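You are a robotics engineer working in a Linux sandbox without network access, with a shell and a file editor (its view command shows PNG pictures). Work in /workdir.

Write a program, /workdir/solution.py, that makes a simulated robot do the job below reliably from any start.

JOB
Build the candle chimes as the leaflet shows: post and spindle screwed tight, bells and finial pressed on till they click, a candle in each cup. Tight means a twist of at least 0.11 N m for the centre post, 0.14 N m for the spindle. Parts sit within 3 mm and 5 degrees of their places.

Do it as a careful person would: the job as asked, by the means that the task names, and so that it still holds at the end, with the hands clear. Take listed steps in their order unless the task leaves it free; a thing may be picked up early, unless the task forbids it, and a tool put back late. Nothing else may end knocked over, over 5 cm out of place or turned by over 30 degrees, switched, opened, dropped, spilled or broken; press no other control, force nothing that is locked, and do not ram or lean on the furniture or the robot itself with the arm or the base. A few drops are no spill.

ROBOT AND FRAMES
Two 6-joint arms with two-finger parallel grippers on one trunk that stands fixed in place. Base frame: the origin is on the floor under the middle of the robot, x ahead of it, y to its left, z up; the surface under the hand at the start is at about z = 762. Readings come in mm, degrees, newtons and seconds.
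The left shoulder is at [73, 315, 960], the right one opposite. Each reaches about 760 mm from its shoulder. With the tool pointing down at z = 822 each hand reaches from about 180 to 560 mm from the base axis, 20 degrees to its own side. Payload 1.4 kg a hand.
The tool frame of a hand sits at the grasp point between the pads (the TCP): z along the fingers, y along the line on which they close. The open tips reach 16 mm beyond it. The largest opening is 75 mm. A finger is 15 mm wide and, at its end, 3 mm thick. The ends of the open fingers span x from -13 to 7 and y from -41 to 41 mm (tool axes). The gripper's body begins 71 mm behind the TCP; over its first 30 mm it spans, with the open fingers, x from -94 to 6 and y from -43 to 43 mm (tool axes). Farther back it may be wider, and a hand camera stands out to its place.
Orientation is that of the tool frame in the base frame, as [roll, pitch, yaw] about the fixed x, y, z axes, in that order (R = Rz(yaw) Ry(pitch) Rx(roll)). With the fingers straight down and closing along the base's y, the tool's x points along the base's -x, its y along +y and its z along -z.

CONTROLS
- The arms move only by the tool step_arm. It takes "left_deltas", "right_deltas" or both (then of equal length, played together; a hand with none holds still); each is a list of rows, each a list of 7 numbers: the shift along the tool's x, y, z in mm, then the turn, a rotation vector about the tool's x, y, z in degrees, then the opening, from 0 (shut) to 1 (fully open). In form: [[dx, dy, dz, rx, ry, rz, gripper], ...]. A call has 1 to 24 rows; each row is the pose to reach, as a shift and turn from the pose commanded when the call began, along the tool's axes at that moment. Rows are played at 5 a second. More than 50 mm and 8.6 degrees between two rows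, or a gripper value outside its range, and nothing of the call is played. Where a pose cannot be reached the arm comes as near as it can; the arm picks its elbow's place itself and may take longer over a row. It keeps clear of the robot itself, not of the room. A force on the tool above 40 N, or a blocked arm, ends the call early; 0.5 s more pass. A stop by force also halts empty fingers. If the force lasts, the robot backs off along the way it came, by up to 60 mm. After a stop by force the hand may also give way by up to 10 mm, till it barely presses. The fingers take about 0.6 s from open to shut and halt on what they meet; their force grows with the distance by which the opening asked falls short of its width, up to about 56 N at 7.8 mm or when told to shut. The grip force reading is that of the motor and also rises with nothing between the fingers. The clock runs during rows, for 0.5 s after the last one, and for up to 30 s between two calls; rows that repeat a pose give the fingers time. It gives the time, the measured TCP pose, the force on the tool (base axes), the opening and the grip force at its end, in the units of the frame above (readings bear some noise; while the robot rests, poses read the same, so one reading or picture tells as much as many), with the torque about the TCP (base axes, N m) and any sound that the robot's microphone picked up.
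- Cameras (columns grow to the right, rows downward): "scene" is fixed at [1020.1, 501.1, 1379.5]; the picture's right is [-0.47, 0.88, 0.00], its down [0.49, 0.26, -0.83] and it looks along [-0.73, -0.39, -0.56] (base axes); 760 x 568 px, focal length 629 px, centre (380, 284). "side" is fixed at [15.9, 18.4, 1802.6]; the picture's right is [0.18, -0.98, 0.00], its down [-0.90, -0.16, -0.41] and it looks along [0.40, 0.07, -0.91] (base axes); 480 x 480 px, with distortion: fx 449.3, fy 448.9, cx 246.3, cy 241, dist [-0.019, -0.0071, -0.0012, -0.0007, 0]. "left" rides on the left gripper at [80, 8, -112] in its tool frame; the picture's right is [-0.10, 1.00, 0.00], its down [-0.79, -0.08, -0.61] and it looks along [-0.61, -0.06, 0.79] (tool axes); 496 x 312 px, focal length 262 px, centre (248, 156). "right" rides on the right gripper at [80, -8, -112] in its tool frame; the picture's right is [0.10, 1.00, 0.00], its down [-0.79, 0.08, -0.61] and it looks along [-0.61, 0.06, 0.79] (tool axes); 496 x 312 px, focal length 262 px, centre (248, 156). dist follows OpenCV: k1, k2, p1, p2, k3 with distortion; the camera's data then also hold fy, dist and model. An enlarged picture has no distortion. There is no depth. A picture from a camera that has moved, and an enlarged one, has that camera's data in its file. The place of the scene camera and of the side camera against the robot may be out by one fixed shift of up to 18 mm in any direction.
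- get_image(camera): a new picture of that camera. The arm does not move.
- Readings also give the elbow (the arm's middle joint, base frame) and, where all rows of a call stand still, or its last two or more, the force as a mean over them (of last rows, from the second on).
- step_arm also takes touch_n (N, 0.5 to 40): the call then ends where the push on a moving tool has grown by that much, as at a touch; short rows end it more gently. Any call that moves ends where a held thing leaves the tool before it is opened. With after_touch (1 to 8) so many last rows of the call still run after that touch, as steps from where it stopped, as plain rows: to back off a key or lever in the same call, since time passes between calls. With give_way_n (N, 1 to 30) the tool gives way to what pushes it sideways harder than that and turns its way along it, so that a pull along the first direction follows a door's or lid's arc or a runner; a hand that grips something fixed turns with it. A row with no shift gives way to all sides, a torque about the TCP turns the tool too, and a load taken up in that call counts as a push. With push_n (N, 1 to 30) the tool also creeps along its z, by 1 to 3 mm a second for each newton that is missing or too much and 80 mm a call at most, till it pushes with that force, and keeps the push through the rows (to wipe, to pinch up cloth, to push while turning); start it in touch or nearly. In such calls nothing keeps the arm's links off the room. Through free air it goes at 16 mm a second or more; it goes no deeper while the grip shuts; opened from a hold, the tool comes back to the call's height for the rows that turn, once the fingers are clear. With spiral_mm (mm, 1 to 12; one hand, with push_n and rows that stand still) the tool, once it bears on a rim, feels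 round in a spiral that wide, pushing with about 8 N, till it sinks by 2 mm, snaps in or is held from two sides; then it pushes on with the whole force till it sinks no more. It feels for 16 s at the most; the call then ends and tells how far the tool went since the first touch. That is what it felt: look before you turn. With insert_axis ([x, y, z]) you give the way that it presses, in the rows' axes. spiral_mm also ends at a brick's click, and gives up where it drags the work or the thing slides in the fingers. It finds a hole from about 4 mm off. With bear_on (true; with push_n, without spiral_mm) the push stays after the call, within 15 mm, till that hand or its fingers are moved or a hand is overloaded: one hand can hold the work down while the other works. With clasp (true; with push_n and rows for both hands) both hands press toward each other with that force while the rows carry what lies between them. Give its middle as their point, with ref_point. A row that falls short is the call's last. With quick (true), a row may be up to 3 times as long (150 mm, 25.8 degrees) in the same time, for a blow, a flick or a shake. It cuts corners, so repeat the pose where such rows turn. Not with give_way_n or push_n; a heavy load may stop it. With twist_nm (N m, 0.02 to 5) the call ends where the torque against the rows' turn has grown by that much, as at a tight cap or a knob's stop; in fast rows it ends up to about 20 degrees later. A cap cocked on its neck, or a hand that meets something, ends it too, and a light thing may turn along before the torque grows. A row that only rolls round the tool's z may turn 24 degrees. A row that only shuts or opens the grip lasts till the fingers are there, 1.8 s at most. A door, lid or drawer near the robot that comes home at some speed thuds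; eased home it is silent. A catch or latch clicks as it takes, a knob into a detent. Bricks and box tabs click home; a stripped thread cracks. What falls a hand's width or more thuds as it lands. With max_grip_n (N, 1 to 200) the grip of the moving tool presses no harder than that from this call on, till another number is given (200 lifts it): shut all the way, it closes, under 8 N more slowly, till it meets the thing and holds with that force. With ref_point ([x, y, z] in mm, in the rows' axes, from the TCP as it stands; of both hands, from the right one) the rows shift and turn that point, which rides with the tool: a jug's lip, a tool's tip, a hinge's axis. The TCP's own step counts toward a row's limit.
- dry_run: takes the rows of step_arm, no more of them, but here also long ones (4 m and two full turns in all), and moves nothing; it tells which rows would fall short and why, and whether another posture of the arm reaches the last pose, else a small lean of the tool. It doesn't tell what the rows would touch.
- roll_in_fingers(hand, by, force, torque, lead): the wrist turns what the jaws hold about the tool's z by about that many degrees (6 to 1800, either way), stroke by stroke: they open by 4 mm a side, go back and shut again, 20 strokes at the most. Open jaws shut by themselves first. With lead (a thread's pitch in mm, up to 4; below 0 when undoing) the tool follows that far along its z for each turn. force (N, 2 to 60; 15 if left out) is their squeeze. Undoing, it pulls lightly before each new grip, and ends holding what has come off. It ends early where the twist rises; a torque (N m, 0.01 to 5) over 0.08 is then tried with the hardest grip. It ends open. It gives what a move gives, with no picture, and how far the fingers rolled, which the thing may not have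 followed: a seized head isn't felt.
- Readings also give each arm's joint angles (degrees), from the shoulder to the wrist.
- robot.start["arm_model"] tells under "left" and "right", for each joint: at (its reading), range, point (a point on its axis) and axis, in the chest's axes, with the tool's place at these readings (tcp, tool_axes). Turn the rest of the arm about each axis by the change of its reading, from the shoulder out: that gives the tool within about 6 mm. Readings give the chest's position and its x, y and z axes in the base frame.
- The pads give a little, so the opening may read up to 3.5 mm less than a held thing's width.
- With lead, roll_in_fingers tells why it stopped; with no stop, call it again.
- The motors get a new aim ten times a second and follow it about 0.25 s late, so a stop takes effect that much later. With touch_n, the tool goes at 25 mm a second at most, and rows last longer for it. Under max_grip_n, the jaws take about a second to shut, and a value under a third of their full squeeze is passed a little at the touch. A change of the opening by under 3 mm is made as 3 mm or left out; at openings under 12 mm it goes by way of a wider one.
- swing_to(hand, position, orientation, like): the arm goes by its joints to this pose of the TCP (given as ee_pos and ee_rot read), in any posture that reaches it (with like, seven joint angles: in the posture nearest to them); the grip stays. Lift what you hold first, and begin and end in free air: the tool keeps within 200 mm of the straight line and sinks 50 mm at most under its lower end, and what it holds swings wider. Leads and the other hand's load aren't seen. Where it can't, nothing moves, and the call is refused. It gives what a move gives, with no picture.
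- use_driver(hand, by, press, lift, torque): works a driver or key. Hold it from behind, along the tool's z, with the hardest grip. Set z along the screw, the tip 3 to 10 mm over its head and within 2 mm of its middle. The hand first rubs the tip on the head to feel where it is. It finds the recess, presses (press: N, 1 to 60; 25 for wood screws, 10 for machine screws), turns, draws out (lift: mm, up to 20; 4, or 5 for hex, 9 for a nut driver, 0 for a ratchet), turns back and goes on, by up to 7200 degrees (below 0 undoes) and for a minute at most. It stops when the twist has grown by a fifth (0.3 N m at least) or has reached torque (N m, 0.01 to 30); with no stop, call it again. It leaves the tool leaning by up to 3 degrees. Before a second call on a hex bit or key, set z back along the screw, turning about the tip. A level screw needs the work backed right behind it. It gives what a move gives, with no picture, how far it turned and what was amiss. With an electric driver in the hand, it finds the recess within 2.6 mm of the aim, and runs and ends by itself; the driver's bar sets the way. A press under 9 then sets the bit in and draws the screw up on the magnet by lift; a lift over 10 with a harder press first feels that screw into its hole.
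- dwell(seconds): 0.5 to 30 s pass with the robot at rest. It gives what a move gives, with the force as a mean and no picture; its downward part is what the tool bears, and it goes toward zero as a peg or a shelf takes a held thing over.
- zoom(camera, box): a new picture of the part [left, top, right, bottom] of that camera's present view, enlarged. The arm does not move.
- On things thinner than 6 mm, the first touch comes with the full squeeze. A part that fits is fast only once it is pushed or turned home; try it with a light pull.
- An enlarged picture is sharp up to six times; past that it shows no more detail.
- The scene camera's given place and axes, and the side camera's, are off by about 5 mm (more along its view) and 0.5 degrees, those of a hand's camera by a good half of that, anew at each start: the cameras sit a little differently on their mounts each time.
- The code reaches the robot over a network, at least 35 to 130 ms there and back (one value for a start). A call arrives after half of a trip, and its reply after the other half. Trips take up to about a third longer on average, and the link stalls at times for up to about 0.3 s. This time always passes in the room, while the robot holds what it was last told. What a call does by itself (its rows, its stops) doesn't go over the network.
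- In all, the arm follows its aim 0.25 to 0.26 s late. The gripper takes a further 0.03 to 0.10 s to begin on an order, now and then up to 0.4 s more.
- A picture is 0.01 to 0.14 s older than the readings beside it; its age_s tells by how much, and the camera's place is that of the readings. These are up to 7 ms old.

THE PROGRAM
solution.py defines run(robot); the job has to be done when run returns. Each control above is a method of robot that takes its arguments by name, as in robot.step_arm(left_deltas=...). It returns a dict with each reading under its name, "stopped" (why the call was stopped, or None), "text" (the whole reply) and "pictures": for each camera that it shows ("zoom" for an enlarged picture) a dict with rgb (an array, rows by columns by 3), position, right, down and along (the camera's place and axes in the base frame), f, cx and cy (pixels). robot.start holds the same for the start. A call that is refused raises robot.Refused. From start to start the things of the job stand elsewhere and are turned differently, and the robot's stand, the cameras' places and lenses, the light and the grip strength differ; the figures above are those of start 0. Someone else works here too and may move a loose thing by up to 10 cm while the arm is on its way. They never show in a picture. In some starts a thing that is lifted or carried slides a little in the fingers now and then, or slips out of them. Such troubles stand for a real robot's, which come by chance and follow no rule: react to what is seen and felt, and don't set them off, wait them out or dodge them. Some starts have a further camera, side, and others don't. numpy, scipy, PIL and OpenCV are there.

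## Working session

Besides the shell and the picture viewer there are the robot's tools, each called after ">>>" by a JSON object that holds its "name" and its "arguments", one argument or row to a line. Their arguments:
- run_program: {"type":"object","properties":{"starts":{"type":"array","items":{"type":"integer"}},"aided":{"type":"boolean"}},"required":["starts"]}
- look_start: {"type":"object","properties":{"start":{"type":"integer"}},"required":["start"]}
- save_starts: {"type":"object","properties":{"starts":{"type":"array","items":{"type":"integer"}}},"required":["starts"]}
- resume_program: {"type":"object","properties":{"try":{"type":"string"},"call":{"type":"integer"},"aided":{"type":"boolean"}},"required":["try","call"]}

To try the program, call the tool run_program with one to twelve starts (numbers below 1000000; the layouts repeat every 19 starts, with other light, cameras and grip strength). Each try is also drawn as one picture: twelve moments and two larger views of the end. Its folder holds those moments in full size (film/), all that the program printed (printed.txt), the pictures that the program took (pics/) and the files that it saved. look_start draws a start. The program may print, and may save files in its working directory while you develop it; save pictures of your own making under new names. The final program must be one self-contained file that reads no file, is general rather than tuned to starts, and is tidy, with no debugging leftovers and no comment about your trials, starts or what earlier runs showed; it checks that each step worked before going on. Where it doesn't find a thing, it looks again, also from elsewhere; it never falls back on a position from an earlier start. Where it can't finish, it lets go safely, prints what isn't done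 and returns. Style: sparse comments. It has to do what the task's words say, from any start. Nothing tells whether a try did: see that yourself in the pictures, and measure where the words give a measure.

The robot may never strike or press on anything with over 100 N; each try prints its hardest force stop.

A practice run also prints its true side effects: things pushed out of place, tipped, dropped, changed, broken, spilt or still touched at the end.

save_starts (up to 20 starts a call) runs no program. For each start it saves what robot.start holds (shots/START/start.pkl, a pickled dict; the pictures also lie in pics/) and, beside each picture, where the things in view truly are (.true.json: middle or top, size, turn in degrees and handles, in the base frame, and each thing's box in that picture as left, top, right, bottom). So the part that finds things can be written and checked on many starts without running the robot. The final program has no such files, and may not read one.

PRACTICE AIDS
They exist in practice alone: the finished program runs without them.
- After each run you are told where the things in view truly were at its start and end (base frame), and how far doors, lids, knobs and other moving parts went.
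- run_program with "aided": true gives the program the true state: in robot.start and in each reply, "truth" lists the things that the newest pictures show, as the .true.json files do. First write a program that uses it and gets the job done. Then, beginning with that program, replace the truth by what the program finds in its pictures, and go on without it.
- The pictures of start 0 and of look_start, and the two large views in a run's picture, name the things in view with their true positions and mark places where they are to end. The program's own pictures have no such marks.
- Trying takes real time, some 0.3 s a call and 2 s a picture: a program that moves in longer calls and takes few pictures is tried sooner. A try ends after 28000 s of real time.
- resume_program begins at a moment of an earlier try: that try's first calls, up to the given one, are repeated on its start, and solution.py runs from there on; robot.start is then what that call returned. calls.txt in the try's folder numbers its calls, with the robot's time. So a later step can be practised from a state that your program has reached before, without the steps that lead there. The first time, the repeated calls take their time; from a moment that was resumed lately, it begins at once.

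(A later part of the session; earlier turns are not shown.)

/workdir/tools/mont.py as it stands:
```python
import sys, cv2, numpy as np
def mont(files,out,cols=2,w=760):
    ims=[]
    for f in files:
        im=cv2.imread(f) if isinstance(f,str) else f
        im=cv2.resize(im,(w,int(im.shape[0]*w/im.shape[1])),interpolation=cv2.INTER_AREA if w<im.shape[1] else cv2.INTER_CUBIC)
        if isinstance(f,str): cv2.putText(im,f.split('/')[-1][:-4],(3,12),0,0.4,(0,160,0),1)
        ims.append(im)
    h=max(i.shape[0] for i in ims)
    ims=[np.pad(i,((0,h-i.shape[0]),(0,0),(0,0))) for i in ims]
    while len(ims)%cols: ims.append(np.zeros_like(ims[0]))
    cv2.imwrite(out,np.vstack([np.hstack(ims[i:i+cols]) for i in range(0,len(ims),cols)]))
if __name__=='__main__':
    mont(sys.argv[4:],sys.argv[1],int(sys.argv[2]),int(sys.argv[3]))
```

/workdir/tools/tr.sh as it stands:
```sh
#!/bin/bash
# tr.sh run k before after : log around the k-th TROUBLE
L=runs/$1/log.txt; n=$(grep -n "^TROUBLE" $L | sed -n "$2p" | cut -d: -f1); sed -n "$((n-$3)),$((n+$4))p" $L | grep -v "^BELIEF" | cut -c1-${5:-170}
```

>>> {"name": "run_program", "arguments": {
  "starts": [50,51,52,54,55,56]
}}

```text
start 50: the program ran to its end; ended at 144 s after 100 calls; force stops 0; side effects: none; picture: runs/030_start50/film.png
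truly, at the start (base frame, mm): chime base middle [415.0, -23.0, 779.0], turned 168.0 degrees; chime candle middle [448.0, 330.0, 818.0], turned -112.0 degrees; chime candle middle [430.0, 288.0, 818.0], turned -112.0 degrees; chime candle middle [413.0, 247.0, 818.0], turned -112.0 degrees; chime candle middle [396.0, 205.0, 818.0], turned -112.0 degrees; bell arm middle [295.0, -145.0, 775.0], turned -90.0 degrees; vane wheel middle [318.0, -309.0, 806.0], turned -8.0 degrees; centre post middle [520.0, -188.0, 830.0], turned -91.0 degrees; spindle middle [473.0, -301.0, 773.0], turned 60.0 degrees; bell middle [316.0, 157.0, 777.0], turned -70.0 degrees; bell middle [558.0, 181.0, 777.0], turned 99.0 degrees; flame finial middle [226.0, 365.0, 771.0], turned -52.0 degrees; candle rack middle [422.0, 268.0, 775.0], turned -112.0 degrees; leaflet middle [669.0, -126.0, 895.0], turned -86.0 degrees; flapjack middle [523.0, 694.0, 779.0], turned -171.0 degrees; flapjack middle [556.0, 700.0, 779.0], turned -171.0 degrees
truly, at the end (base frame, mm): chime base middle [415.0, -23.0, 779.0], turned 168.0 degrees; chime candle middle [448.0, 330.0, 818.0], turned -112.0 degrees; chime candle middle [430.0, 288.0, 818.0], turned -112.0 degrees; chime candle middle [413.0, 247.0, 818.0], turned -112.0 degrees; chime candle middle [396.0, 205.0, 818.0], turned -112.0 degrees; bell arm middle [295.0, -145.0, 775.0], turned -90.0 degrees; vane wheel middle [318.0, -309.0, 806.0], turned -8.0 degrees; centre post middle [400.0, -169.0, 772.0], turned 73.0 degrees; spindle middle [473.0, -301.0, 773.0], turned 60.0 degrees; bell middle [316.0, 157.0, 777.0], turned -70.0 degrees; bell middle [558.0, 181.0, 777.0], turned 99.0 degrees; flame finial middle [226.0, 365.0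, 771.0], turned -52.0 degrees; leaflet middle [669.0, -126.0, 895.0], turned -86.0 degrees; candle rack middle [422.0, 268.0, 775.0], turned -112.0 degrees
  return _methods._mean(a, axis=axis, dtype=dtype,
  ret = ret.dtype.type(ret / rcount)
crash ), 1.5 + np.ptp(body.shape.corners) / 90)
  File "solution.py", line 1199, in score
    radius = int(np.clip(round(tolerance * view.f / max(np.median(depth), 100)), 1, 7))
                         ~~~~~^^^^^^^^^^^^^^^^^^^^^^^^^^^^^^^^^^^^^^^^^^^^^^^^^
ValueError: cannot convert float NaN to integer

start 51: the program ran to its end; ended at 1700 s after 1315 calls; force stops 0; side effects: none; picture: runs/030_start51/film.png
truly, at the start (base frame, mm): chime base middle [417.0, 8.0, 779.0], turned 164.0 degrees; chime candle middle [438.0, 322.0, 818.0], turned -92.0 degrees; chime candle middle [436.0, 277.0, 818.0], turned -92.0 degrees; chime candle middle [435.0, 232.0, 818.0], turned -92.0 degrees; chime candle middle [434.0, 187.0, 818.0], turned -92.0 degrees; bell arm middle [274.0, -20.0, 775.0], turned -78.0 degrees; vane wheel middle [440.0, -292.0, 806.0], turned 64.0 degrees; centre post middle [405.0, -139.0, 830.0], turned -101.0 degrees; spindle middle [284.0, -240.0, 773.0], turned 168.0 degrees; bell middle [343.0, 207.0, 777.0], turned -141.0 degrees; bell middle [557.0, 233.0, 777.0], turned 60.0 degrees; flame finial middle [406.0, 495.0, 771.0], turned -165.0 degrees; candle rack middle [436.0, 254.0, 775.0], turned -92.0 degrees; leaflet middle [687.0, -65.0, 895.0], turned -78.0 degrees; flapjack middle [523.0, 744.0, 779.0], turned -171.0 degrees
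truly, at the end (base frame, mm): chime base middle [418.0, 7.0, 779.0], turned 163.0 degrees; chime candle middle [392.0, 57.0, 822.0], turned -83.0 degrees; chime candle middle [467.0, 33.0, 822.0], turned -79.0 degrees; chime candle middle [369.0, -19.0, 822.0], turned 162.0 degrees; chime candle middle [444.0, -42.0, 822.0], turned -136.0 degrees; bell arm middle [418.0, 7.0, 912.0], turned -17.0 degrees; vane wheel middle [259.0, -282.0, 802.0], turned 174.0 degrees; centre post middle [418.0, 7.0, 853.0], turned -89.0 degrees; spindle middle [418.0, 7.0, 951.0], turned 156.0 degrees; bell middle [363.0, 24.0, 921.0], turned -172.0 degrees; bell middle [474.0, -11.0, 921.0], turned 38.0 degrees; flame finial middle [406.0, 495.0, 771.0], turned -165.0 degrees; candle rack middle [434.0, 255.0, 775.0], turned -92.0 degrees; travel candle middle [20.0, -570.0, 758.0], turned -168.0 degrees; tea light box middle [30.0, -670.0, 757.0], turned 178.0 degrees
stopped it can't find the wheel

start 52: the program ran to its end; ended at 1602 s after 1326 calls; force stops 0; side effects: none; picture: runs/030_start52/film.png
truly, at the start (base frame, mm): chime base middle [404.0, 9.0, 779.0], turned 29.0 degrees; chime candle middle [521.0, 317.0, 818.0], turned -66.0 degrees; chime candle middle [539.0, 275.0, 818.0], turned -66.0 degrees; chime candle middle [557.0, 234.0, 818.0], turned -66.0 degrees; chime candle middle [575.0, 193.0, 818.0], turned -66.0 degrees; bell arm middle [310.0, -171.0, 775.0], turned -174.0 degrees; vane wheel middle [377.0, -323.0, 806.0], turned 99.0 degrees; centre post middle [558.0, -111.0, 830.0], turned -92.0 degrees; spindle middle [469.0, -170.0, 773.0], turned 58.0 degrees; bell middle [418.0, 220.0, 777.0], turned -60.0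 degrees; bell middle [327.0, 365.0, 777.0], turned -115.0 degrees; flame finial middle [292.0, 265.0, 771.0], turned -129.0 degrees; candle rack middle [548.0, 255.0, 775.0], turned -66.0 degrees; leaflet middle [730.0, -147.0, 895.0], turned -96.0 degrees
truly, at the end (base frame, mm): chime base middle [404.0, 9.0, 779.0], turned 29.0 degrees; chime candle middle [419.0, 62.0, 822.0], turned -34.0 degrees; chime candle middle [352.0, 24.0, 822.0], turned 27.0 degrees; chime candle middle [458.0, -6.0, 822.0], turned 36.0 degrees; chime candle middle [389.0, -44.0, 822.0], turned -72.0 degrees; bell arm middle [405.0, 9.0, 912.0], turned 118.0 degrees; vane wheel middle [404.0, 9.0, 963.0], turned 129.0 degrees; centre post middle [404.0, 9.0, 853.0], turned -71.0 degrees; spindle middle [404.0, 9.0, 951.0], turned -168.0 degrees; bell middle [378.0, 61.0, 921.0], turned -99.0 degrees; bell middle [432.0, -42.0, 921.0], turned -159.0 degrees; flame finial middle [404.0, 9.0, 1018.0], turned -175.0 degrees; travel candle middle [70.0, -620.0, 758.0], turned -168.0 degrees; tea light box middle [80.0, -720.0, 757.0], turned 178.0 degrees; votive box middle [-35.0, -620.0, 761.0], turned 176.0 degrees; candle rack middle [545.0, 256.0, 775.0], turned -65.0 degrees

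start 54: the program ran to its end; ended at 1355 s after 1029 calls; force stops 0; side effects: none; picture: runs/030_start54/film.png
truly, at the start (base frame, mm): chime base middle [455.0, 27.0, 779.0], turned 92.0 degrees; chime candle middle [491.0, 434.0, 818.0], turned -75.0 degrees; chime candle middle [502.0, 391.0, 818.0], turned -75.0 degrees; chime candle middle [513.0, 347.0, 818.0], turned -75.0 degrees; chime candle middle [525.0, 304.0, 818.0], turned -75.0 degrees; bell arm middle [302.0, -182.0, 775.0], turned 71.0 degrees; vane wheel middle [461.0, -255.0, 806.0], turned 177.0 degrees; centre post middle [513.0, -132.0, 830.0], turned -88.0 degrees; spindle middle [349.0, 166.0, 773.0], turned -138.0 degrees; bell middle [262.0, 211.0, 777.0], turned -38.0 degrees; bell middle [419.0, 404.0, 777.0], turned -142.0 degrees; flame finial middle [475.0, 210.0, 771.0], turned -68.0 degrees; candle rack middle [508.0, 369.0, 775.0], turned -75.0 degrees
truly, at the end (base frame, mm): chime base middle [453.0, 28.0, 779.0], turned 94.0 degrees; chime candle middle [411.0, 65.0, 822.0], turned -137.0 degrees; chime candle middle [492.0, 72.0, 822.0], turned -78.0 degrees; chime candle middle [417.0, -14.0, 822.0], turned 166.0 degrees; chime candle middle [494.0, -8.0, 822.0], turned -52.0 degrees; bell arm middle [454.0, 28.0, 912.0], turned 93.0 degrees; vane wheel middle [402.0, -261.0, 815.0], turned 161.0 degrees; centre post middle [453.0, 28.0, 853.0], turned -69.0 degrees; spindle middle [453.0, 28.0, 951.0], turned 129.0 degrees; bell middle [456.0, -30.0, 921.0], turned 6.0 degrees; bell middle [451.0, 86.0, 921.0], turned 171.0 degrees; flame finial middle [475.0, 210.0, 771.0], turned -68.0 degrees; candle rack middle [501.0, 369.0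, 775.0], turned -75.0 degrees
stopped it can't find the wheel

start 55: the program ran to its end; ended at 1801 s after 1528 calls; force stops 0; side effects: ch bell1 on the floor; picture: runs/030_start55/film.png
truly, at the start (base frame, mm): chime base middle [499.0, 72.0, 779.0], turned -167.0 degrees; chime candle middle [633.0, 403.0, 818.0], turned -113.0 degrees; chime candle middle [616.0, 362.0, 818.0], turned -113.0 degrees; chime candle middle [598.0, 320.0, 818.0], turned -113.0 degrees; chime candle middle [581.0, 279.0, 818.0], turned -113.0 degrees; bell arm middle [318.0, -88.0, 775.0], turned -92.0 degrees; vane wheel middle [459.0, -230.0, 806.0], turned -15.0 degrees; centre post middle [534.0, -68.0, 830.0], turned -108.0 degrees; spindle middle [433.0, -88.0, 773.0], turned 125.0 degrees; bell middle [333.0, 282.0, 777.0], turned -17.0 degrees; bell middle [339.0, 162.0, 777.0], turned -90.0 degrees; flame finial middle [389.0, 419.0, 771.0], turned -171.0 degrees; candle rack middle [607.0, 341.0, 775.0], turned -113.0 degrees
truly, at the end (base frame, mm): chime base middle [499.0, 72.0, 779.0], turned -168.0 degrees; chime candle middle [529.0, 118.0, 822.0], turned -167.0 degrees; chime candle middle [450.0, 104.0, 822.0], turned -153.0 degrees; chime candle middle [546.0, 42.0, 822.0], turned 155.0 degrees; chime candle middle [469.0, 25.0, 822.0], turned -107.0 degrees; bell arm middle [500.0, 72.0, 912.0], turned -78.0 degrees; vane wheel middle [499.0, 72.0, 963.0], turned 28.0 degrees; centre post middle [499.0, 72.0, 853.0], turned -90.0 degrees; spindle middle [499.0, 72.0, 951.0], turned 28.0 degrees; bell middle [488.0, 129.0, 921.0], turned 6.0 degrees; flame finial middle [499.0, 72.0, 1018.0], turned 135.0 degrees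; travel candle middle [120.0, -520.0, 758.0], turned -168.0 degrees; tea light box middle [130.0, -620.0, 757.0], turned 178.0 degrees; matchbox middle [15.0, -620.0, 749.0], turned -174.0 degrees; beeswax bar middle [15.0, -720.0, 751.0], turned 177.0 degrees; candle rack middle [595.0, 340.0, 775.0], turned -113.0 degrees

start 56: the program ran to its end; ended at 1015 s after 760 calls; force stops 0; side effects: none; picture: runs/030_start56/film.png
truly, at the start (base frame, mm): chime base middle [408.0, 61.0, 779.0], turned -100.0 degrees; chime candle middle [381.0, 377.0, 818.0], turned -80.0 degrees; chime candle middle [389.0, 333.0, 818.0], turned -80.0 degrees; chime candle middle [397.0, 289.0, 818.0], turned -80.0 degrees; chime candle middle [405.0, 244.0, 818.0], turned -80.0 degrees; bell arm middle [219.0, -39.0, 775.0], turned 95.0 degrees; vane wheel middle [308.0, -259.0, 806.0], turned -175.0 degrees; centre post middle [443.0, -109.0, 830.0], turned -83.0 degrees; spindle middle [345.0, -127.0, 773.0], turned -151.0 degrees; bell middle [599.0, 282.0, 777.0], turned -113.0 degrees; bell middle [260.0, 189.0, 777.0], turned -51.0 degrees; flame finial middle [271.0, 122.0, 771.0], turned 100.0 degrees; candle rack middle [393.0, 311.0, 775.0], turned -80.0 degrees
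truly, at the end (base frame, mm): chime base middle [408.0, 63.0, 779.0], turned -99.0 degrees; chime candle middle [391.0, 245.0, 794.0], turned -8.0 degrees; chime candle middle [454.0, 95.0, 822.0], turned -89.0 degrees; chime candle middle [362.0, 31.0, 822.0], turned 171.0 degrees; chime candle middle [441.0, 18.0, 822.0], turned -110.0 degrees; bell arm middle [407.0, 63.0, 912.0], turned 11.0 degrees; vane wheel middle [308.0, -259.0, 806.0], turned -175.0 degrees; centre post middle [408.0, 63.0, 853.0], turned -13.0 degrees; spindle middle [333.0, -162.0, 772.0], turned -43.0 degrees; bell middle [599.0, 282.0, 777.0], turned -113.0 degrees; bell middle [260.0, 189.0, 777.0], turned -51.0 degrees; flame finial middle [271.0, 122.0, 771.0], turned 100.0 degrees; candle rack middle [392.0, 312.0, 775.0], turned -80.0 degrees; travel candle middle [20.0, -570.0, 758.0], turned -168.0 degrees; tea light box middle [30.0, -670.0, 757.0], turned 178.0 degrees; votive box middle [-85.0, -570.0, 761.0], turned 176.0 degrees
stopped it can't find the arm
```

```bash
cd /workdir; for d in runs/030_*; do echo "== $d"; grep -E "^(NO SIDE|TROUBLE|STOPPED|CRASH|END|DONE|DROP|GAVE|confirm .* True| confirm .* True|STEP)" $d/log.txt | awk '/^STEP/{s=1} s' | grep -v "^STEP" | grep -v "Slipped" | sed -E 's/ <perform.*//; s/ <build.*//' | cut -c1-150; done
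```

```text
== runs/030_start50
DROP post from [ 513.3 -186.1  868.7] 
 confirm post True [ 394.1 -167.4  773.6] 
CRASH Traceback (most recent call last):
== runs/030_start51
DROP post from [ 390.7 -138.   871.9] 
 confirm post True [ 411.2 -128.3  830.5] 
DROP candle from [423.7 323.4 859.4] 
 confirm candle True [416.2 108.  768.4] 
DROP arm from [260.9 -18.1 817.4] 
 confirm arm True [260.5 -16.9 775.2] 
DROP spindle from [ 269.2 -239.8  815.2] 
 confirm spindle True [ 251.5 -241.2  772.5] 
 confirm spindle True [ 274.  -218.8  773.2] 
DROP bell from [329.2 209.7 777. ] 
 confirm bell True [328.2 209.6 777. ] 
DROP bell from [543.6 236.8 777. ] 
 confirm bell True [541.1 236.2 777. ] 
DROP wheel from [ 425.8 -291.6  849.5] 
GAVE UP Missing("it can't find the wheel") vane wheel on the spindle #1313 
STOPPED Missing("it can't find the wheel") Traceback (most recent call last):
END t1700 cpu229 MB381 
== runs/030_start52
DROP candle from [563.  243.2 861.8] 
 confirm candle True [479.2 215.3 768.3] 
 confirm candle True [344.8 178.4 767.5] 
TROUBLE Trouble('the candle lies otherwise') t478 #353 check:1685 <approach:1708 <grasp:1729 <lift:1747 <l:2388 <take:1788 <bring:1905 <place:1934 <pl
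DROP candle from [542.9 284.7 860.3] 
 confirm candle True [476.  223.1 768.3] 
DROP arm from [ 319.2 -167.   818.3] 
 confirm arm True [342.7 -38.6 775.2] 
DROP bell from [325.4 371.5 821.6] 
 confirm bell True [491.9 397.8 773.3] 
DROP wheel from [ 391.  -318.4  848.8] 
 confirm wheel True [ 377.8 -327.1  806.5] 
DONE 
END t1602 cpu189 MB412 
== runs/030_start54
DROP bell from [413.7 406.5 777. ] 
 confirm bell True [416.5 406.2 777. ] 
DROP bell from [256.4 213.  820.1] 
 confirm bell True [262.3 142.7 777. ] 
DROP wheel from [ 453.5 -255.7  846.5] 
GAVE UP Missing("it can't find the wheel") vane wheel on the spindle #1027 
STOPPED Missing("it can't find the wheel") Traceback (most recent call last):
END t1355 cpu196 MB410 
== runs/030_start55
DROP post from [532.5 -67.8 866.3] 
 confirm post True [520.2 -64.5 830.5] 
DROP arm from [316.8 -86.1 814.3] 
 confirm arm True [404.6 -50.5 770.9] 
DROP spindle from [441.9 -76.  806.7] 
 confirm spindle True [454.5 -77.3 773.3] 
DROP bell from [329.4 281.9 820.5] 
 confirm bell True [410.2 138.8 773.5] 
TROUBLE Lost("the bell isn't where it was") t1223 #977 close:1724 <grasp:1730 <lift:1747 <l:2388 <move:1797 <take:1784 <bring:1905 <press_on:2119
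 confirm bell True [420.3 156.5 773.5] 
TROUBLE Lost("the bell isn't where it was") t1266 #1022 check:1689 <put_aside:1816 <move:1798 <take:1784 <bring:1905 <press_on:2119
GAVE UP Missing("it can't find the bell") bell 1 pressed on #1153 
DROP bell from [336.4 163.8 820.7] 
 confirm bell True [434.2 214.5 773.5] 
DROP wheel from [ 461.1 -226.6  845.2] 
 confirm wheel True [ 415.5 -186.2  806.9] 
 confirm finial True [386.6 420.2 771.7] 
TROUBLE Trouble('the finial lies otherwise') t1671 #1385 check:1685 <approach:1708 <grasp:1729 <lift:1747 <l:2388 <move:1797 <take:1784 <bring:1905 <p
DONE 
END t1801 cpu250 MB419 
== runs/030_start56
DROP post from [ 436.7 -112.7  869.9] 
 confirm post True [364.6 -58.6 773.3] 
TROUBLE Lost("the spindle isn't where it was") t150 #93 review:1701 <check:1690 <approach:1708 <grasp:1729 <lift:1747 <l:2388 <move:1797 <take:1784 <b
 confirm spindle True [ 328.2 -164.3  773. ] 
DROP candle from [398.6 244.5 818.1] 
DROP candle from [371.6 377.4 861.8] 
GAVE UP Missing("it can't find the candle") candle 4 in its cup #553 
TROUBLE Lost("the arm isn't where it was") t858 #657 verify:1931 <leave:1919 <place_arm:1996
GAVE UP Missing("it can't find the arm") bell arm on the post #758 
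STOPPED Missing("it can't find the arm") Traceback (most recent call last):
END t1015 cpu167 MB391 
```

```bash
cd /workdir && grep -A40 "^CRASH" runs/030_start50/log.txt | grep -E "File|Error" | cut -c1-120 | tail -12; grep -B16 "^CRASH" runs/030_start50/log.txt | cut -c1-170; tools/tr.sh 030_start56 $(grep -c "^TROUBLE" runs/030_start56/log.txt) 30 24 190
```

```text
  File "solution.py", line 2225, in build
  File "solution.py", line 2301, in g
  File "solution.py", line 2200, in perform
  File "solution.py", line 2129, in screw_on
  File "solution.py", line 2301, in g
  File "solution.py", line 2014, in start_thread
  File "solution.py", line 1905, in bring
  File "solution.py", line 2301, in g
  File "solution.py", line 1788, in take
  File "solution.py", line 2388, in l
  File "solution.py", line 2301, in g
  File "solution.py", line 1747, in lift
   @90 scene: post 81/4.1 
 confirm post True [ 394.1 -167.4  773.6] 
BELIEF base 409,-19,778 y78 t0; leaflet 664,-124,894 y-86 t0; wheel 312,-305,806 y111 t0; bell 311,159,776 y0 t0; rack 416,271,775 y67 t0; candle 390,209,818 y67 t0; cand
STEP 0 post screwed tight 
-- start_thread post 
-- take post 
  #91 t136 R14 439.8mm 78.8d g36 > 250.0 -470.2 984.7 F1,-0,0 M0.00 op36.0 sq0   
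 OPTION cpu0: 81 left [('lean 45 toward -17', array([ 378.2, -162.6,  779.4])), ('lean 45 toward 61', array([412.7, -14.2, 873.1]))] 
-- grasp left post 
-- approach left post 
  #96 t138 L1 0.0mm 0.0d g44 > 249.1 469.8 983.4 F-0,0,0 M-0.02 op43.9 sq0   
  #97 t143 L22 680.8mm 65.7d g44 > 379.1 -165.0 827.5 F-1,2,1 M-0.03 op43.9 sq0   
-- check left post 
   @98 left: fing 82/0.5 fing 86/1.8 post 78/3.1 spin 88/1.5 
   @99 scene: post 81/0.1 
 chart left @100 
CRASH Traceback (most recent call last):
  #632 t831 L1 1.6mm 0.1d g0 > 401.9 62.9 944.9 F1,-2,-1 M0.01 op16.3 sq21   
  #633 t832 L1 1.0mm 0.0d g0 > 402.2 63.4 944.9 F0,-0,-2 M0.01 op16.3 sq21   
  #634 t832 L1 0.8mm 0.0d g0 > 402.3 63.4 945.9 F-1,2,-2 M0.00 op16.3 sq21   
  #635 t833 L1 0.5mm 0.0d g0 > 402.2 63.2 946.4 F-1,0,-1 M0.03 op16.3 sq21   
 hover -0.4,0.4,24.7 tilt 0.1 yaw 0 
  #636 t834 L2 4.4mm 0.1d g0 > 402.5 62.9 945.9 F0,-0,0 M0.00 op16.3 sq21   
  #637 t836 L4 5.5mm 0.0d g0 > 402.1 63.2 943.4 F1,-1,2 M0.02 op16.3 sq21   
  #638 t837 L4 5.1mm 0.1d g0 > 403.7 63.6 937.1 F1,-0,-0 M-0.01 op16.3 sq21   
  #639 t838 L2 3.2mm 0.2d g0 > 403.5 63.3 934.4 F-0,1,1 M0.02 op16.3 sq20   
  #640 t839 L2 3.1mm 0.3d g0 > 403.3 63.0 933.5 F1,0,-0 M0.03 op16.3 sq21   
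  #641 t840 L4 4.4mm 0.2d g0 > 403.1 62.8 927.7 F0,0,-0 M-0.03 op16.3 sq21   
  #642 t841 L2 3.0mm 0.1d g0 > 403.2 62.5 925.1 F1,-1,-0 M0.01 op16.3 sq21   
  #643 t842 L2 3.0mm 0.1d g0 > 403.2 63.0 923.2 F1,0,-0 M0.01 op16.3 sq20   
  #644 t844 L3 3.5mm 0.1d g0 > 403.0 62.5 921.2 F2,-0,2 M-0.06 op16.3 sq21   
  #645 t844 L2 2.2mm 0.2d g0 > 403.2 62.5 921.1 F2,-0,3 M-0.04 op16.3 sq21   
 sunk 0.9,-0.1,-0.6 tilt 0.3 yaw 0 
   @646 left: fing 45/0.0 fing 40/0.0 arm 29/0.5 arm 29/2.3 post 59/2.1 post 59/2.3 
   @647 scene: arm 19/1.5 arm 27/3.8 post 61/0.0 post 61/0.2 
  #648 t847 L3 2.2mm 0.3d g0 > 403.4 63.8 920.8 F2,-1,3 M-0.04 op16.3 sq20   
 sunk 1.8,1.1,-0.9 tilt 0.8 yaw 0 
-- release left post 
  #649 t847 L1 4.9mm 0.9d g0 > 403.8 64.4 921.0 F-1,0,1 M0.00 op16.3 sq21   
  #650 t849 L3 0.0mm 0.0d g34 > 402.7 65.2 919.3 F0,0,-0 M-0.04 op34.3 sq0   
  #651 t851 L6 45.7mm 0.3d g34 > 401.2 65.0 962.2 F-3,3,-2 M0.01 op34.3 sq0   
   @652 left: fing 77/0.0 fing 92/0.0 arm 31/2.9 arm 35/15.1 post 67/1.7 post 64/1.6 base 83/0.5 spin 78/0.5 fini 73/0.1 cand 77/0.1 cand 75/0.2 cand 74/0.0 bell 67/0.1 base 83/1.8 spin 78/0
   @653 scene: arm 28!4/4.3 arm 41/3.9 post 59/0.0 post 61/0.3 
  #654 t854 L4 27.1mm 0.5d g34 > 400.3 63.7 992.3 F-0,1,0 M0.00 op34.3 sq0   
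  #655 t858 L18 126.6mm 115.0d g34 > 315.4 117.8 1066.8 F1,0,1 M0.04 op34.3 sq0   
   @656 left: arm 26/6.0 arm 30!3/7.2 post 75/4.6 base 87/0.6 cand 57/0.2 cand 69/0.5 cand 86/0.3 base 90/4.3 cand 57/0.5 cand 67/0.4 cand 86/0.3 arm 29/4.8 arm 30/6.5 post 75/0.2 
   @657 scene: arm 44!3/3.0 arm 40/3.4 post 59/0.0 post 58/0.2 
TROUBLE Lost("the arm isn't where it was") t858 #657 verify:1931 <leave:1919 <place_arm:1996 <perform:2200 <build:2225 
  #658 t861 L3 1.4mm 0.9d g34 > 311.7 117.6 1066.7 F1,-0,1 M0.00 op34.3 sq0   
  #659 t862 L2 0.0mm 0.0d g36 > 311.7 117.6 1066.7 F1,-0,-0 M-0.01 op34.3 sq0   
  #660 t863 R3 1.7mm 0.4d g44 > 249.8 -468.0 986.6 F-1,-1,-1 M-0.01 op44.0 sq0   
-- trace arm 
-- stays base 
  #661 t865 L4 80.2mm 9.7d g36 > 314.6 117.2 989.9 F-2,1,-0 M0.03 op34.3 sq0   
   @662 left: fing 89/0.0 fing 91/0.0 base 77/0.7 arm 27/3.7 arm 24/4.1 post 79/0.2 
   @663 scene: base 87/0.0 arm 59!3/2.6 arm 44/3.6 post 78/0.0 
-- stays arm 
  #664 t867 L5 75.9mm 15.7d g36 > 302.1 124.6 1059.6 F2,0,0 M0.03 op34.3 sq0   
   @665 left: arm 17/4.5 arm 24/14.0 
   @666 scene: arm 19/1.0 arm 38/2.6 
 chart scene @667 
   @667 scene: base 81/0.0 whee 76/0.0 post 69/0.0 
 guess arm 0.72 at [222.6  36.3 762. ] cpu1.5 
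   @668 scene: arm 30/4.3 arm 18/3.8 arm 33/4.9 
 confirm arm False  
   @669 scene: arm 28/0.7 arm 25/4.2 
 confirm arm False  
 confirm arm False  
  #670 t873 L5 93.9mm 16.1d g36 > 317.6 137.8 975.2 F-0,0,0 M0.01 op34.3 sq0   
 chart left @671 
   @671 left: base 84/0.4 whee 67/0.4 post 64/0.3 
 guess arm 0.58 at [584.5 -40.5 762. ] cpu1.3 
```

```bash
cd /workdir && f=""; for s in 51 54; do n=$(grep -A60 "^DROP wheel" runs/030_start$s/log.txt | grep -E "^ chart" | head -3 | sed -E 's/ chart ([a-z]+) @([0-9]+).*/\2 \1/' | while read a b; do printf "runs/030_start$s/c%04d_%s.jpg " $a $b; done); f="$f $n"; done; python3 tools/mont.py /tmp/m.png 3 520 $f
```

```text
(no output)
```

View /tmp/m.png

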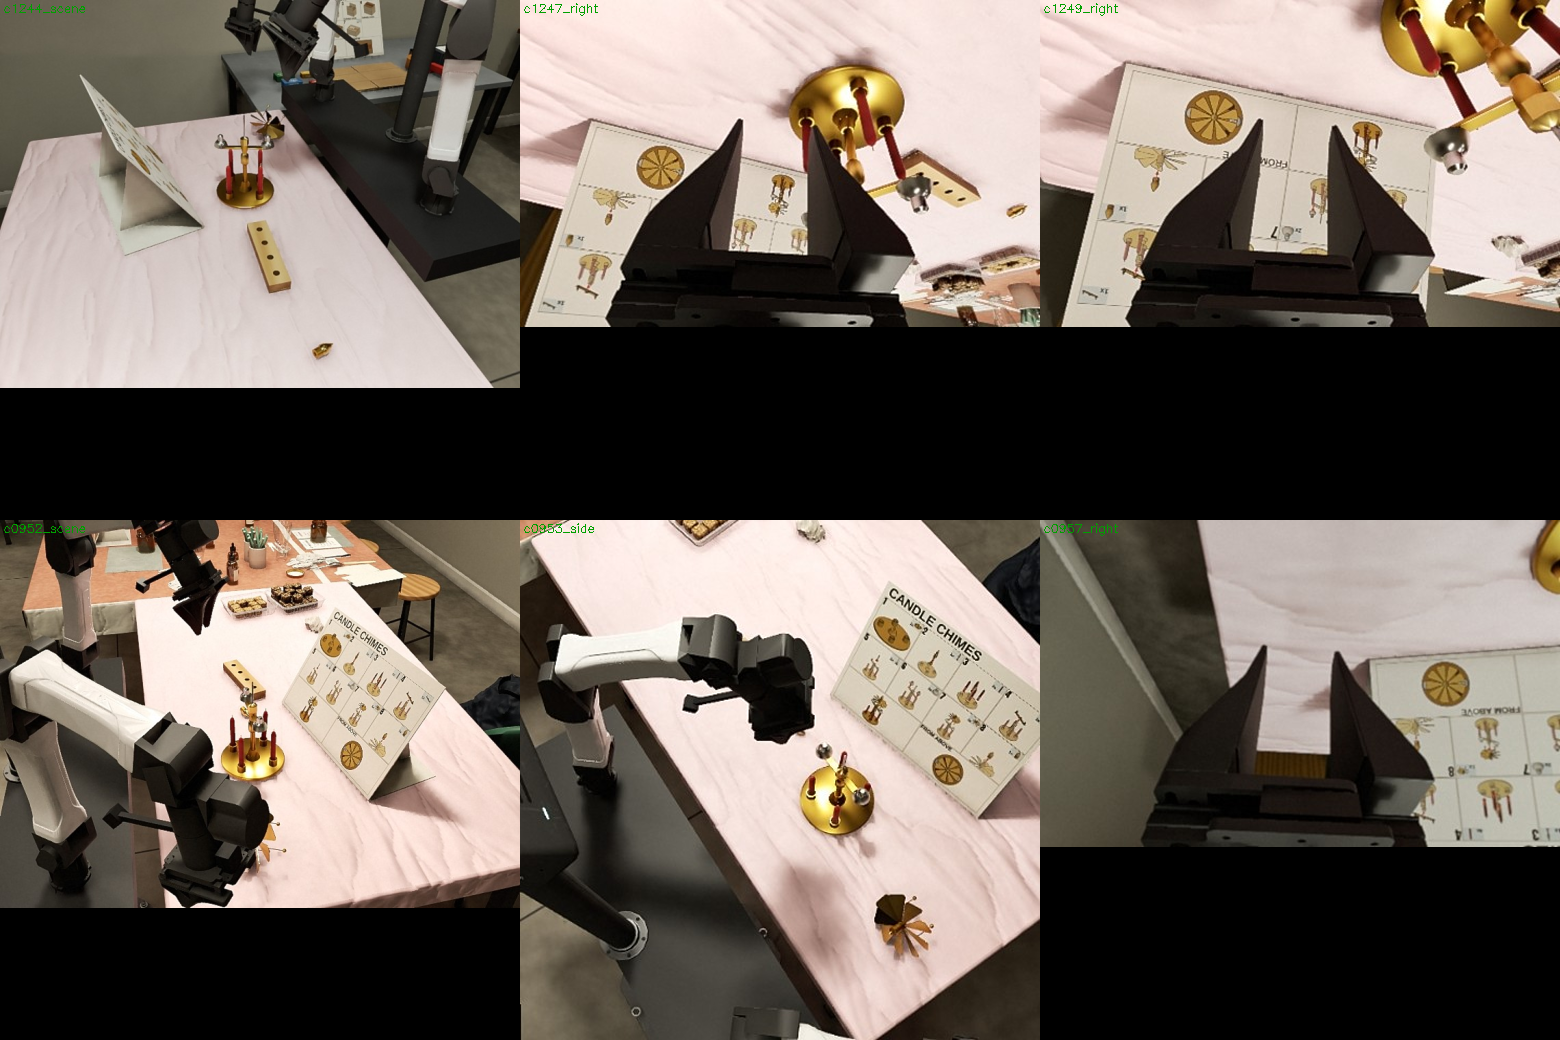

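```bash
cd /workdir && awk '/^STEP 5/{s=1} s' runs/030_start56/log.txt | head -75 | grep -v BELIEF | cut -c1-170
```

```text
STEP 5 bell arm on the post 
-- take arm 
  #558 dry_run left hand would fall short: row 6 (row 6: joint 6 at its end (1 is at the shoulder); short by 43.0 mm and 125.0 degrees; another posture of the arm reaches
  #559 dry_run left hand would fall short: row 6 (row 6: joint 6 at its end (1 is at the shoulder); short by 43.0 mm and 125.0 degrees; another posture of the arm reaches
 OPTION cpu1: 72 left [('lean 12 toward -40', array([213. , -40.5, 784.6])), ('lean 12 toward -144', array([401.9,  63.4, 921.7]))] 
-- grasp left arm 
-- approach left arm 
  #560 t757 L1 0.0mm 0.0d g42 > 249.7 469.0 985.2 F2,0,0 M-0.01 op42.0 sq0   
 route left 3 cpu1.0 
  #561 t762 L19 558.9mm 83.0d g42 > 212.8 -43.0 829.5 F-2,6,-0 M0.06 op42.0 sq0   
-- check left arm 
   @562 left: fing 92/0.0 fing 84/0.0 arm 74/5.1 base 95/0.7 
   @563 scene: arm 90/0.0 
   @564 scene: rack 83/0.1 whee 74/0.0 fini 73/0.0 bell 76/0.0 bell 72/0.0 spin 90/0.0 
  #565 t765 L5 30.0mm 0.6d g42 touch_=18 > 212.5 -40.4 799.4 F-0,0,1 M0.03 op42.0 sq0   
   @566 left: fing 85/0.0 fing 79/0.0 arm 81/0.9 
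  #567 t767 L3 12.8mm 0.1d g42 touch_=18 > 213.1 -41.6 787.1 F1,0,0 M0.01 op42.0 sq0   
   @568 left: fing 79/0.0 fing 74/0.0 arm 80/0.3 
  #569 t768 L2 2.3mm 0.1d g42 > 212.8 -39.8 782.5 F-0,1,-0 M0.01 op42.0 sq0   
  #570 t769 L2 1.5mm 0.2d g42 > 213.3 -39.7 781.6 F-0,-2,1 M-0.03 op42.0 sq0   
  #571 t770 L2 1.8mm 0.1d g42 > 213.2 -40.0 783.3 F-0,1,1 M0.01 op42.0 sq0   
  #572 t772 L3 0.0mm 0.0d g0 max_gr=25 > 213.3 -41.0 784.6 F0,-1,0 M-0.02 op16.3 sq21   
  #573 t774 L6 47.2mm 0.3d g0 > 213.4 -40.9 825.5 F0,-0,-2 M-0.01 op16.3 sq21   
   @574 left: fing 60/0.0 fing 51/0.0 arm 20/1.1 arm 19/3.5 
 chart left @575 
   @575 left: arm 21/3.8 arm 18/1.5 arm 16/3.6 arm 23/1.9 
 REFIT False arm pad in part [-0.3 -0.3 14.9] cpu0.6 lean 12 
 in hand 0.4,0.2,0.0 tilt 0.8 yaw 0 
 route left 5 cpu0.3 
  #576 t781 L24 256.9mm 104.2d g0 > 402.0 62.1 958.0 F-1,3,-1 M0.00 op16.3 sq21   
-- enter left post 
   @577 left: fing 50/0.0 fing 45/0.0 arm 27/0.4 arm 24/3.0 post 66/0.2 post 69/0.2 base 83/0.9 whee 78/1.4 spin 82/0.1 fini 77/0.4 cand 84/0.0 cand 52/0.1 cand 79/0.0 be
   @578 scene: arm 18/1.7 arm 23/3.7 post 69/0.0 post 69/0.2 
 chart left @579 
   @579 left: arm 43/1.6 arm 45/1.1 arm 43/2.6 arm 43/0.6 
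 REFIT False arm pad in part [-0.3 -0.3 14.9] cpu0.8 lean 12 
  #580 t785 L2 13.9mm 0.3d g0 > 400.3 63.3 944.8 F2,-2,0 M0.01 op16.3 sq21   
  #581 t786 L1 1.0mm 0.3d g0 > 401.3 62.8 943.7 F1,-1,-0 M-0.04 op16.3 sq21   
  #582 t787 L1 1.9mm 0.1d g0 > 401.3 62.8 944.6 F-0,1,-3 M-0.04 op16.3 sq21   
  #583 t788 L1 1.3mm 0.2d g0 > 401.4 62.4 944.9 F5,-3,1 M-0.05 op16.3 sq21   
  #584 t788 L1 1.1mm 0.0d g0 > 401.5 62.8 944.9 F1,-1,-2 M-0.04 op16.3 sq21   
   @585 left: fing 46/0.0 fing 44/0.0 arm 28/0.3 arm 28/4.0 post 73/0.3 base 87/0.2 spin 83/0.3 fini 74/0.1 cand 80/0.0 cand 56/0.1 cand 78/0.1 bell 68/0.2 base 86/0.1 sp
   @586 scene: arm 16/1.2 arm 42!4/2.0 post 66/0.0 post 66/0.1 
 chart left @587 
   @587 left: arm 38/2.7 arm 41/1.5 arm 41/1.7 arm 41/5.0 
 REFIT False arm pad in part [-0.3 -0.3 14.9] cpu0.7 lean 12 
  #588 t792 L1 1.4mm 0.2d g0 > 402.0 63.6 945.8 F0,-1,-1 M0.03 op16.3 sq20   
  #589 t792 L1 0.7mm 0.1d g0 > 401.9 63.3 945.9 F-0,0,-1 M0.02 op16.3 sq21   
 hover 0.1,0.1,24.1 tilt 0.1 yaw 0 
  #590 t794 L2 4.7mm 0.1d g0 > 401.4 62.7 944.5 F2,-1,0 M-0.03 op16.3 sq21   
  #591 t795 L3 4.5mm 0.1d g0 > 401.7 64.0 943.3 F2,-2,3 M0.03 op16.3 sq20   
  #592 t796 L5 5.5mm 0.3d g0 > 402.1 64.7 942.7 F-2,1,3 M-0.03 op16.3 sq21   
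 sunk 0.3,1.6,20.9 tilt 0.5 yaw 0 
   @593 left: fing 46/0.0 fing 42/0.0 arm 28/0.2 arm 27/4.6 post 65/1.2 post 56/3.1 
   @594 scene: arm 17/1.2 arm 35!5/4.5 post 64/0.0 post 64/0.3 
  #595 t798 L2 8.7mm 0.2d g0 > 401.2 63.9 946.4 F-2,2,-1 M0.01 op16.3 sq21   
   @596 left: fing 46/0.0 fing 42/0.0 arm 27/0.4 arm 28/4.2 post 69/0.3 post 67/0.6 base 85/0.3 spin 80/0.7 fini 68/0.1 cand 80/0.1 cand 61/0.1 cand 81/0.0 bell 63/0.2 ba
   @597 scene: arm 15/1.5 arm 22/4.2 post 65/0.0 post 65/0.2 
 chart left @598 
   @598 left: arm 39/2.8 arm 39/2.1 arm 39/6.0 arm 40/1.0 
 REFIT False arm pad in part [-0.3 -0.3 14.9] cpu0.7 lean 12 
  #599 t802 L1 1.0mm 0.6d g0 > 401.2 63.5 946.0 F-0,1,-1 M-0.01 op16.3 sq21   
 hover -0.5,0.4,24.2 tilt 0.5 yaw -0 
  #600 t803 L2 3.7mm 0.2d g0 > 401.3 63.9 943.4 F-3,4,-2 M0.05 op16.3 sq21   
  #601 t804 L3 4.1mm 0.1d g0 > 401.5 63.0 943.1 F3,-3,2 M0.01 op16.3 sq21   
  #602 t805 L4 5.0mm 0.1d g0 > 401.3 62.2 942.7 F1,-2,6 M0.00 op16.3 sq21   
 sunk -0.3,-0.9,21.0 tilt 0.1 yaw 0 
   @603 left: fing 46/0.0 fing 41/0.0 arm 29/0.8 arm 28/3.7 post 72/0.3 
   @604 scene: arm 16/1.1 arm 23/4.0 post 69/0.0 post 71/0.2 
  #605 t807 L2 9.3mm 0.3d g0 > 400.7 63.1 943.5 F-0,1,-1 M0.02 op16.3 sq21   
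   @606 left: fing 46/0.0 fing 45/0.0 arm 27/0.7 arm 29/3.7 post 73/0.5 base 87/0.1 spin 77/0.2 fini 75/0.0 cand 80/0.1 cand 65/0.0 cand 77/0.0 bell 64/0.2 base 87/0.4 sp
   @607 scene: arm 15/1.3 arm 23/3.9 post 66/0.0 post 66/0.2 
 chart left @608 
   @608 left: arm 36/3.3 arm 38/2.1 arm 41/0.6 arm 39/6.0 
 REFIT False arm pad in part [-0.3 -0.3 14.9] cpu0.7 lean 12 
```

```bash
cd /workdir && d=runs/030_start56; ls $d | grep -E "^v0(5[6-9]|6[0-5])" | tr '\n' ' '; python3 - <<'E'
import cv2
im=cv2.imread('/workdir/runs/030_start54/c0953_side.jpg'); a=cv2.resize(im[330:420,310:400],None,fx=6,fy=6,interpolation=cv2.INTER_CUBIC); cv2.imwrite('/tmp/w.png',a)
E
```

```text
v0562_left.jpg v0563_scene.jpg v0564_scene.jpg v0566_left.jpg v0568_left.jpg v0574_left.jpg v0575_left.jpg v0577_left.jpg v0578_scene.jpg v0579_left.jpg v0585_left.jpg v0586_scene.jpg v0587_left.jpg v0593_left.jpg v0594_scene.jpg v0596_left.jpg v0597_scene.jpg v0598_left.jpg v0603_left.jpg v0604_scene.jpg v0606_left.jpg v0607_scene.jpg v0608_left.jpg v0618_left.jpg v0619_scene.jpg v0621_left.jpg v0622_scene.jpg v0623_left.jpg v0629_left.jpg v0630_scene.jpg v0631_left.jpg v0646_left.jpg v0647_scene.jpg v0652_left.jpg v0653_scene.jpg v0656_left.jpg v0657_scene.jpg 
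```

```bash
cd /workdir && d=runs/030_start56; python3 tools/mont.py /tmp/m.png 3 500 $d/v0568_left.jpg $d/v0574_left.jpg $d/v0577_left.jpg $d/v0578_scene.jpg $d/v0656_left.jpg /tmp/w.png
```

```text
(no output)
```

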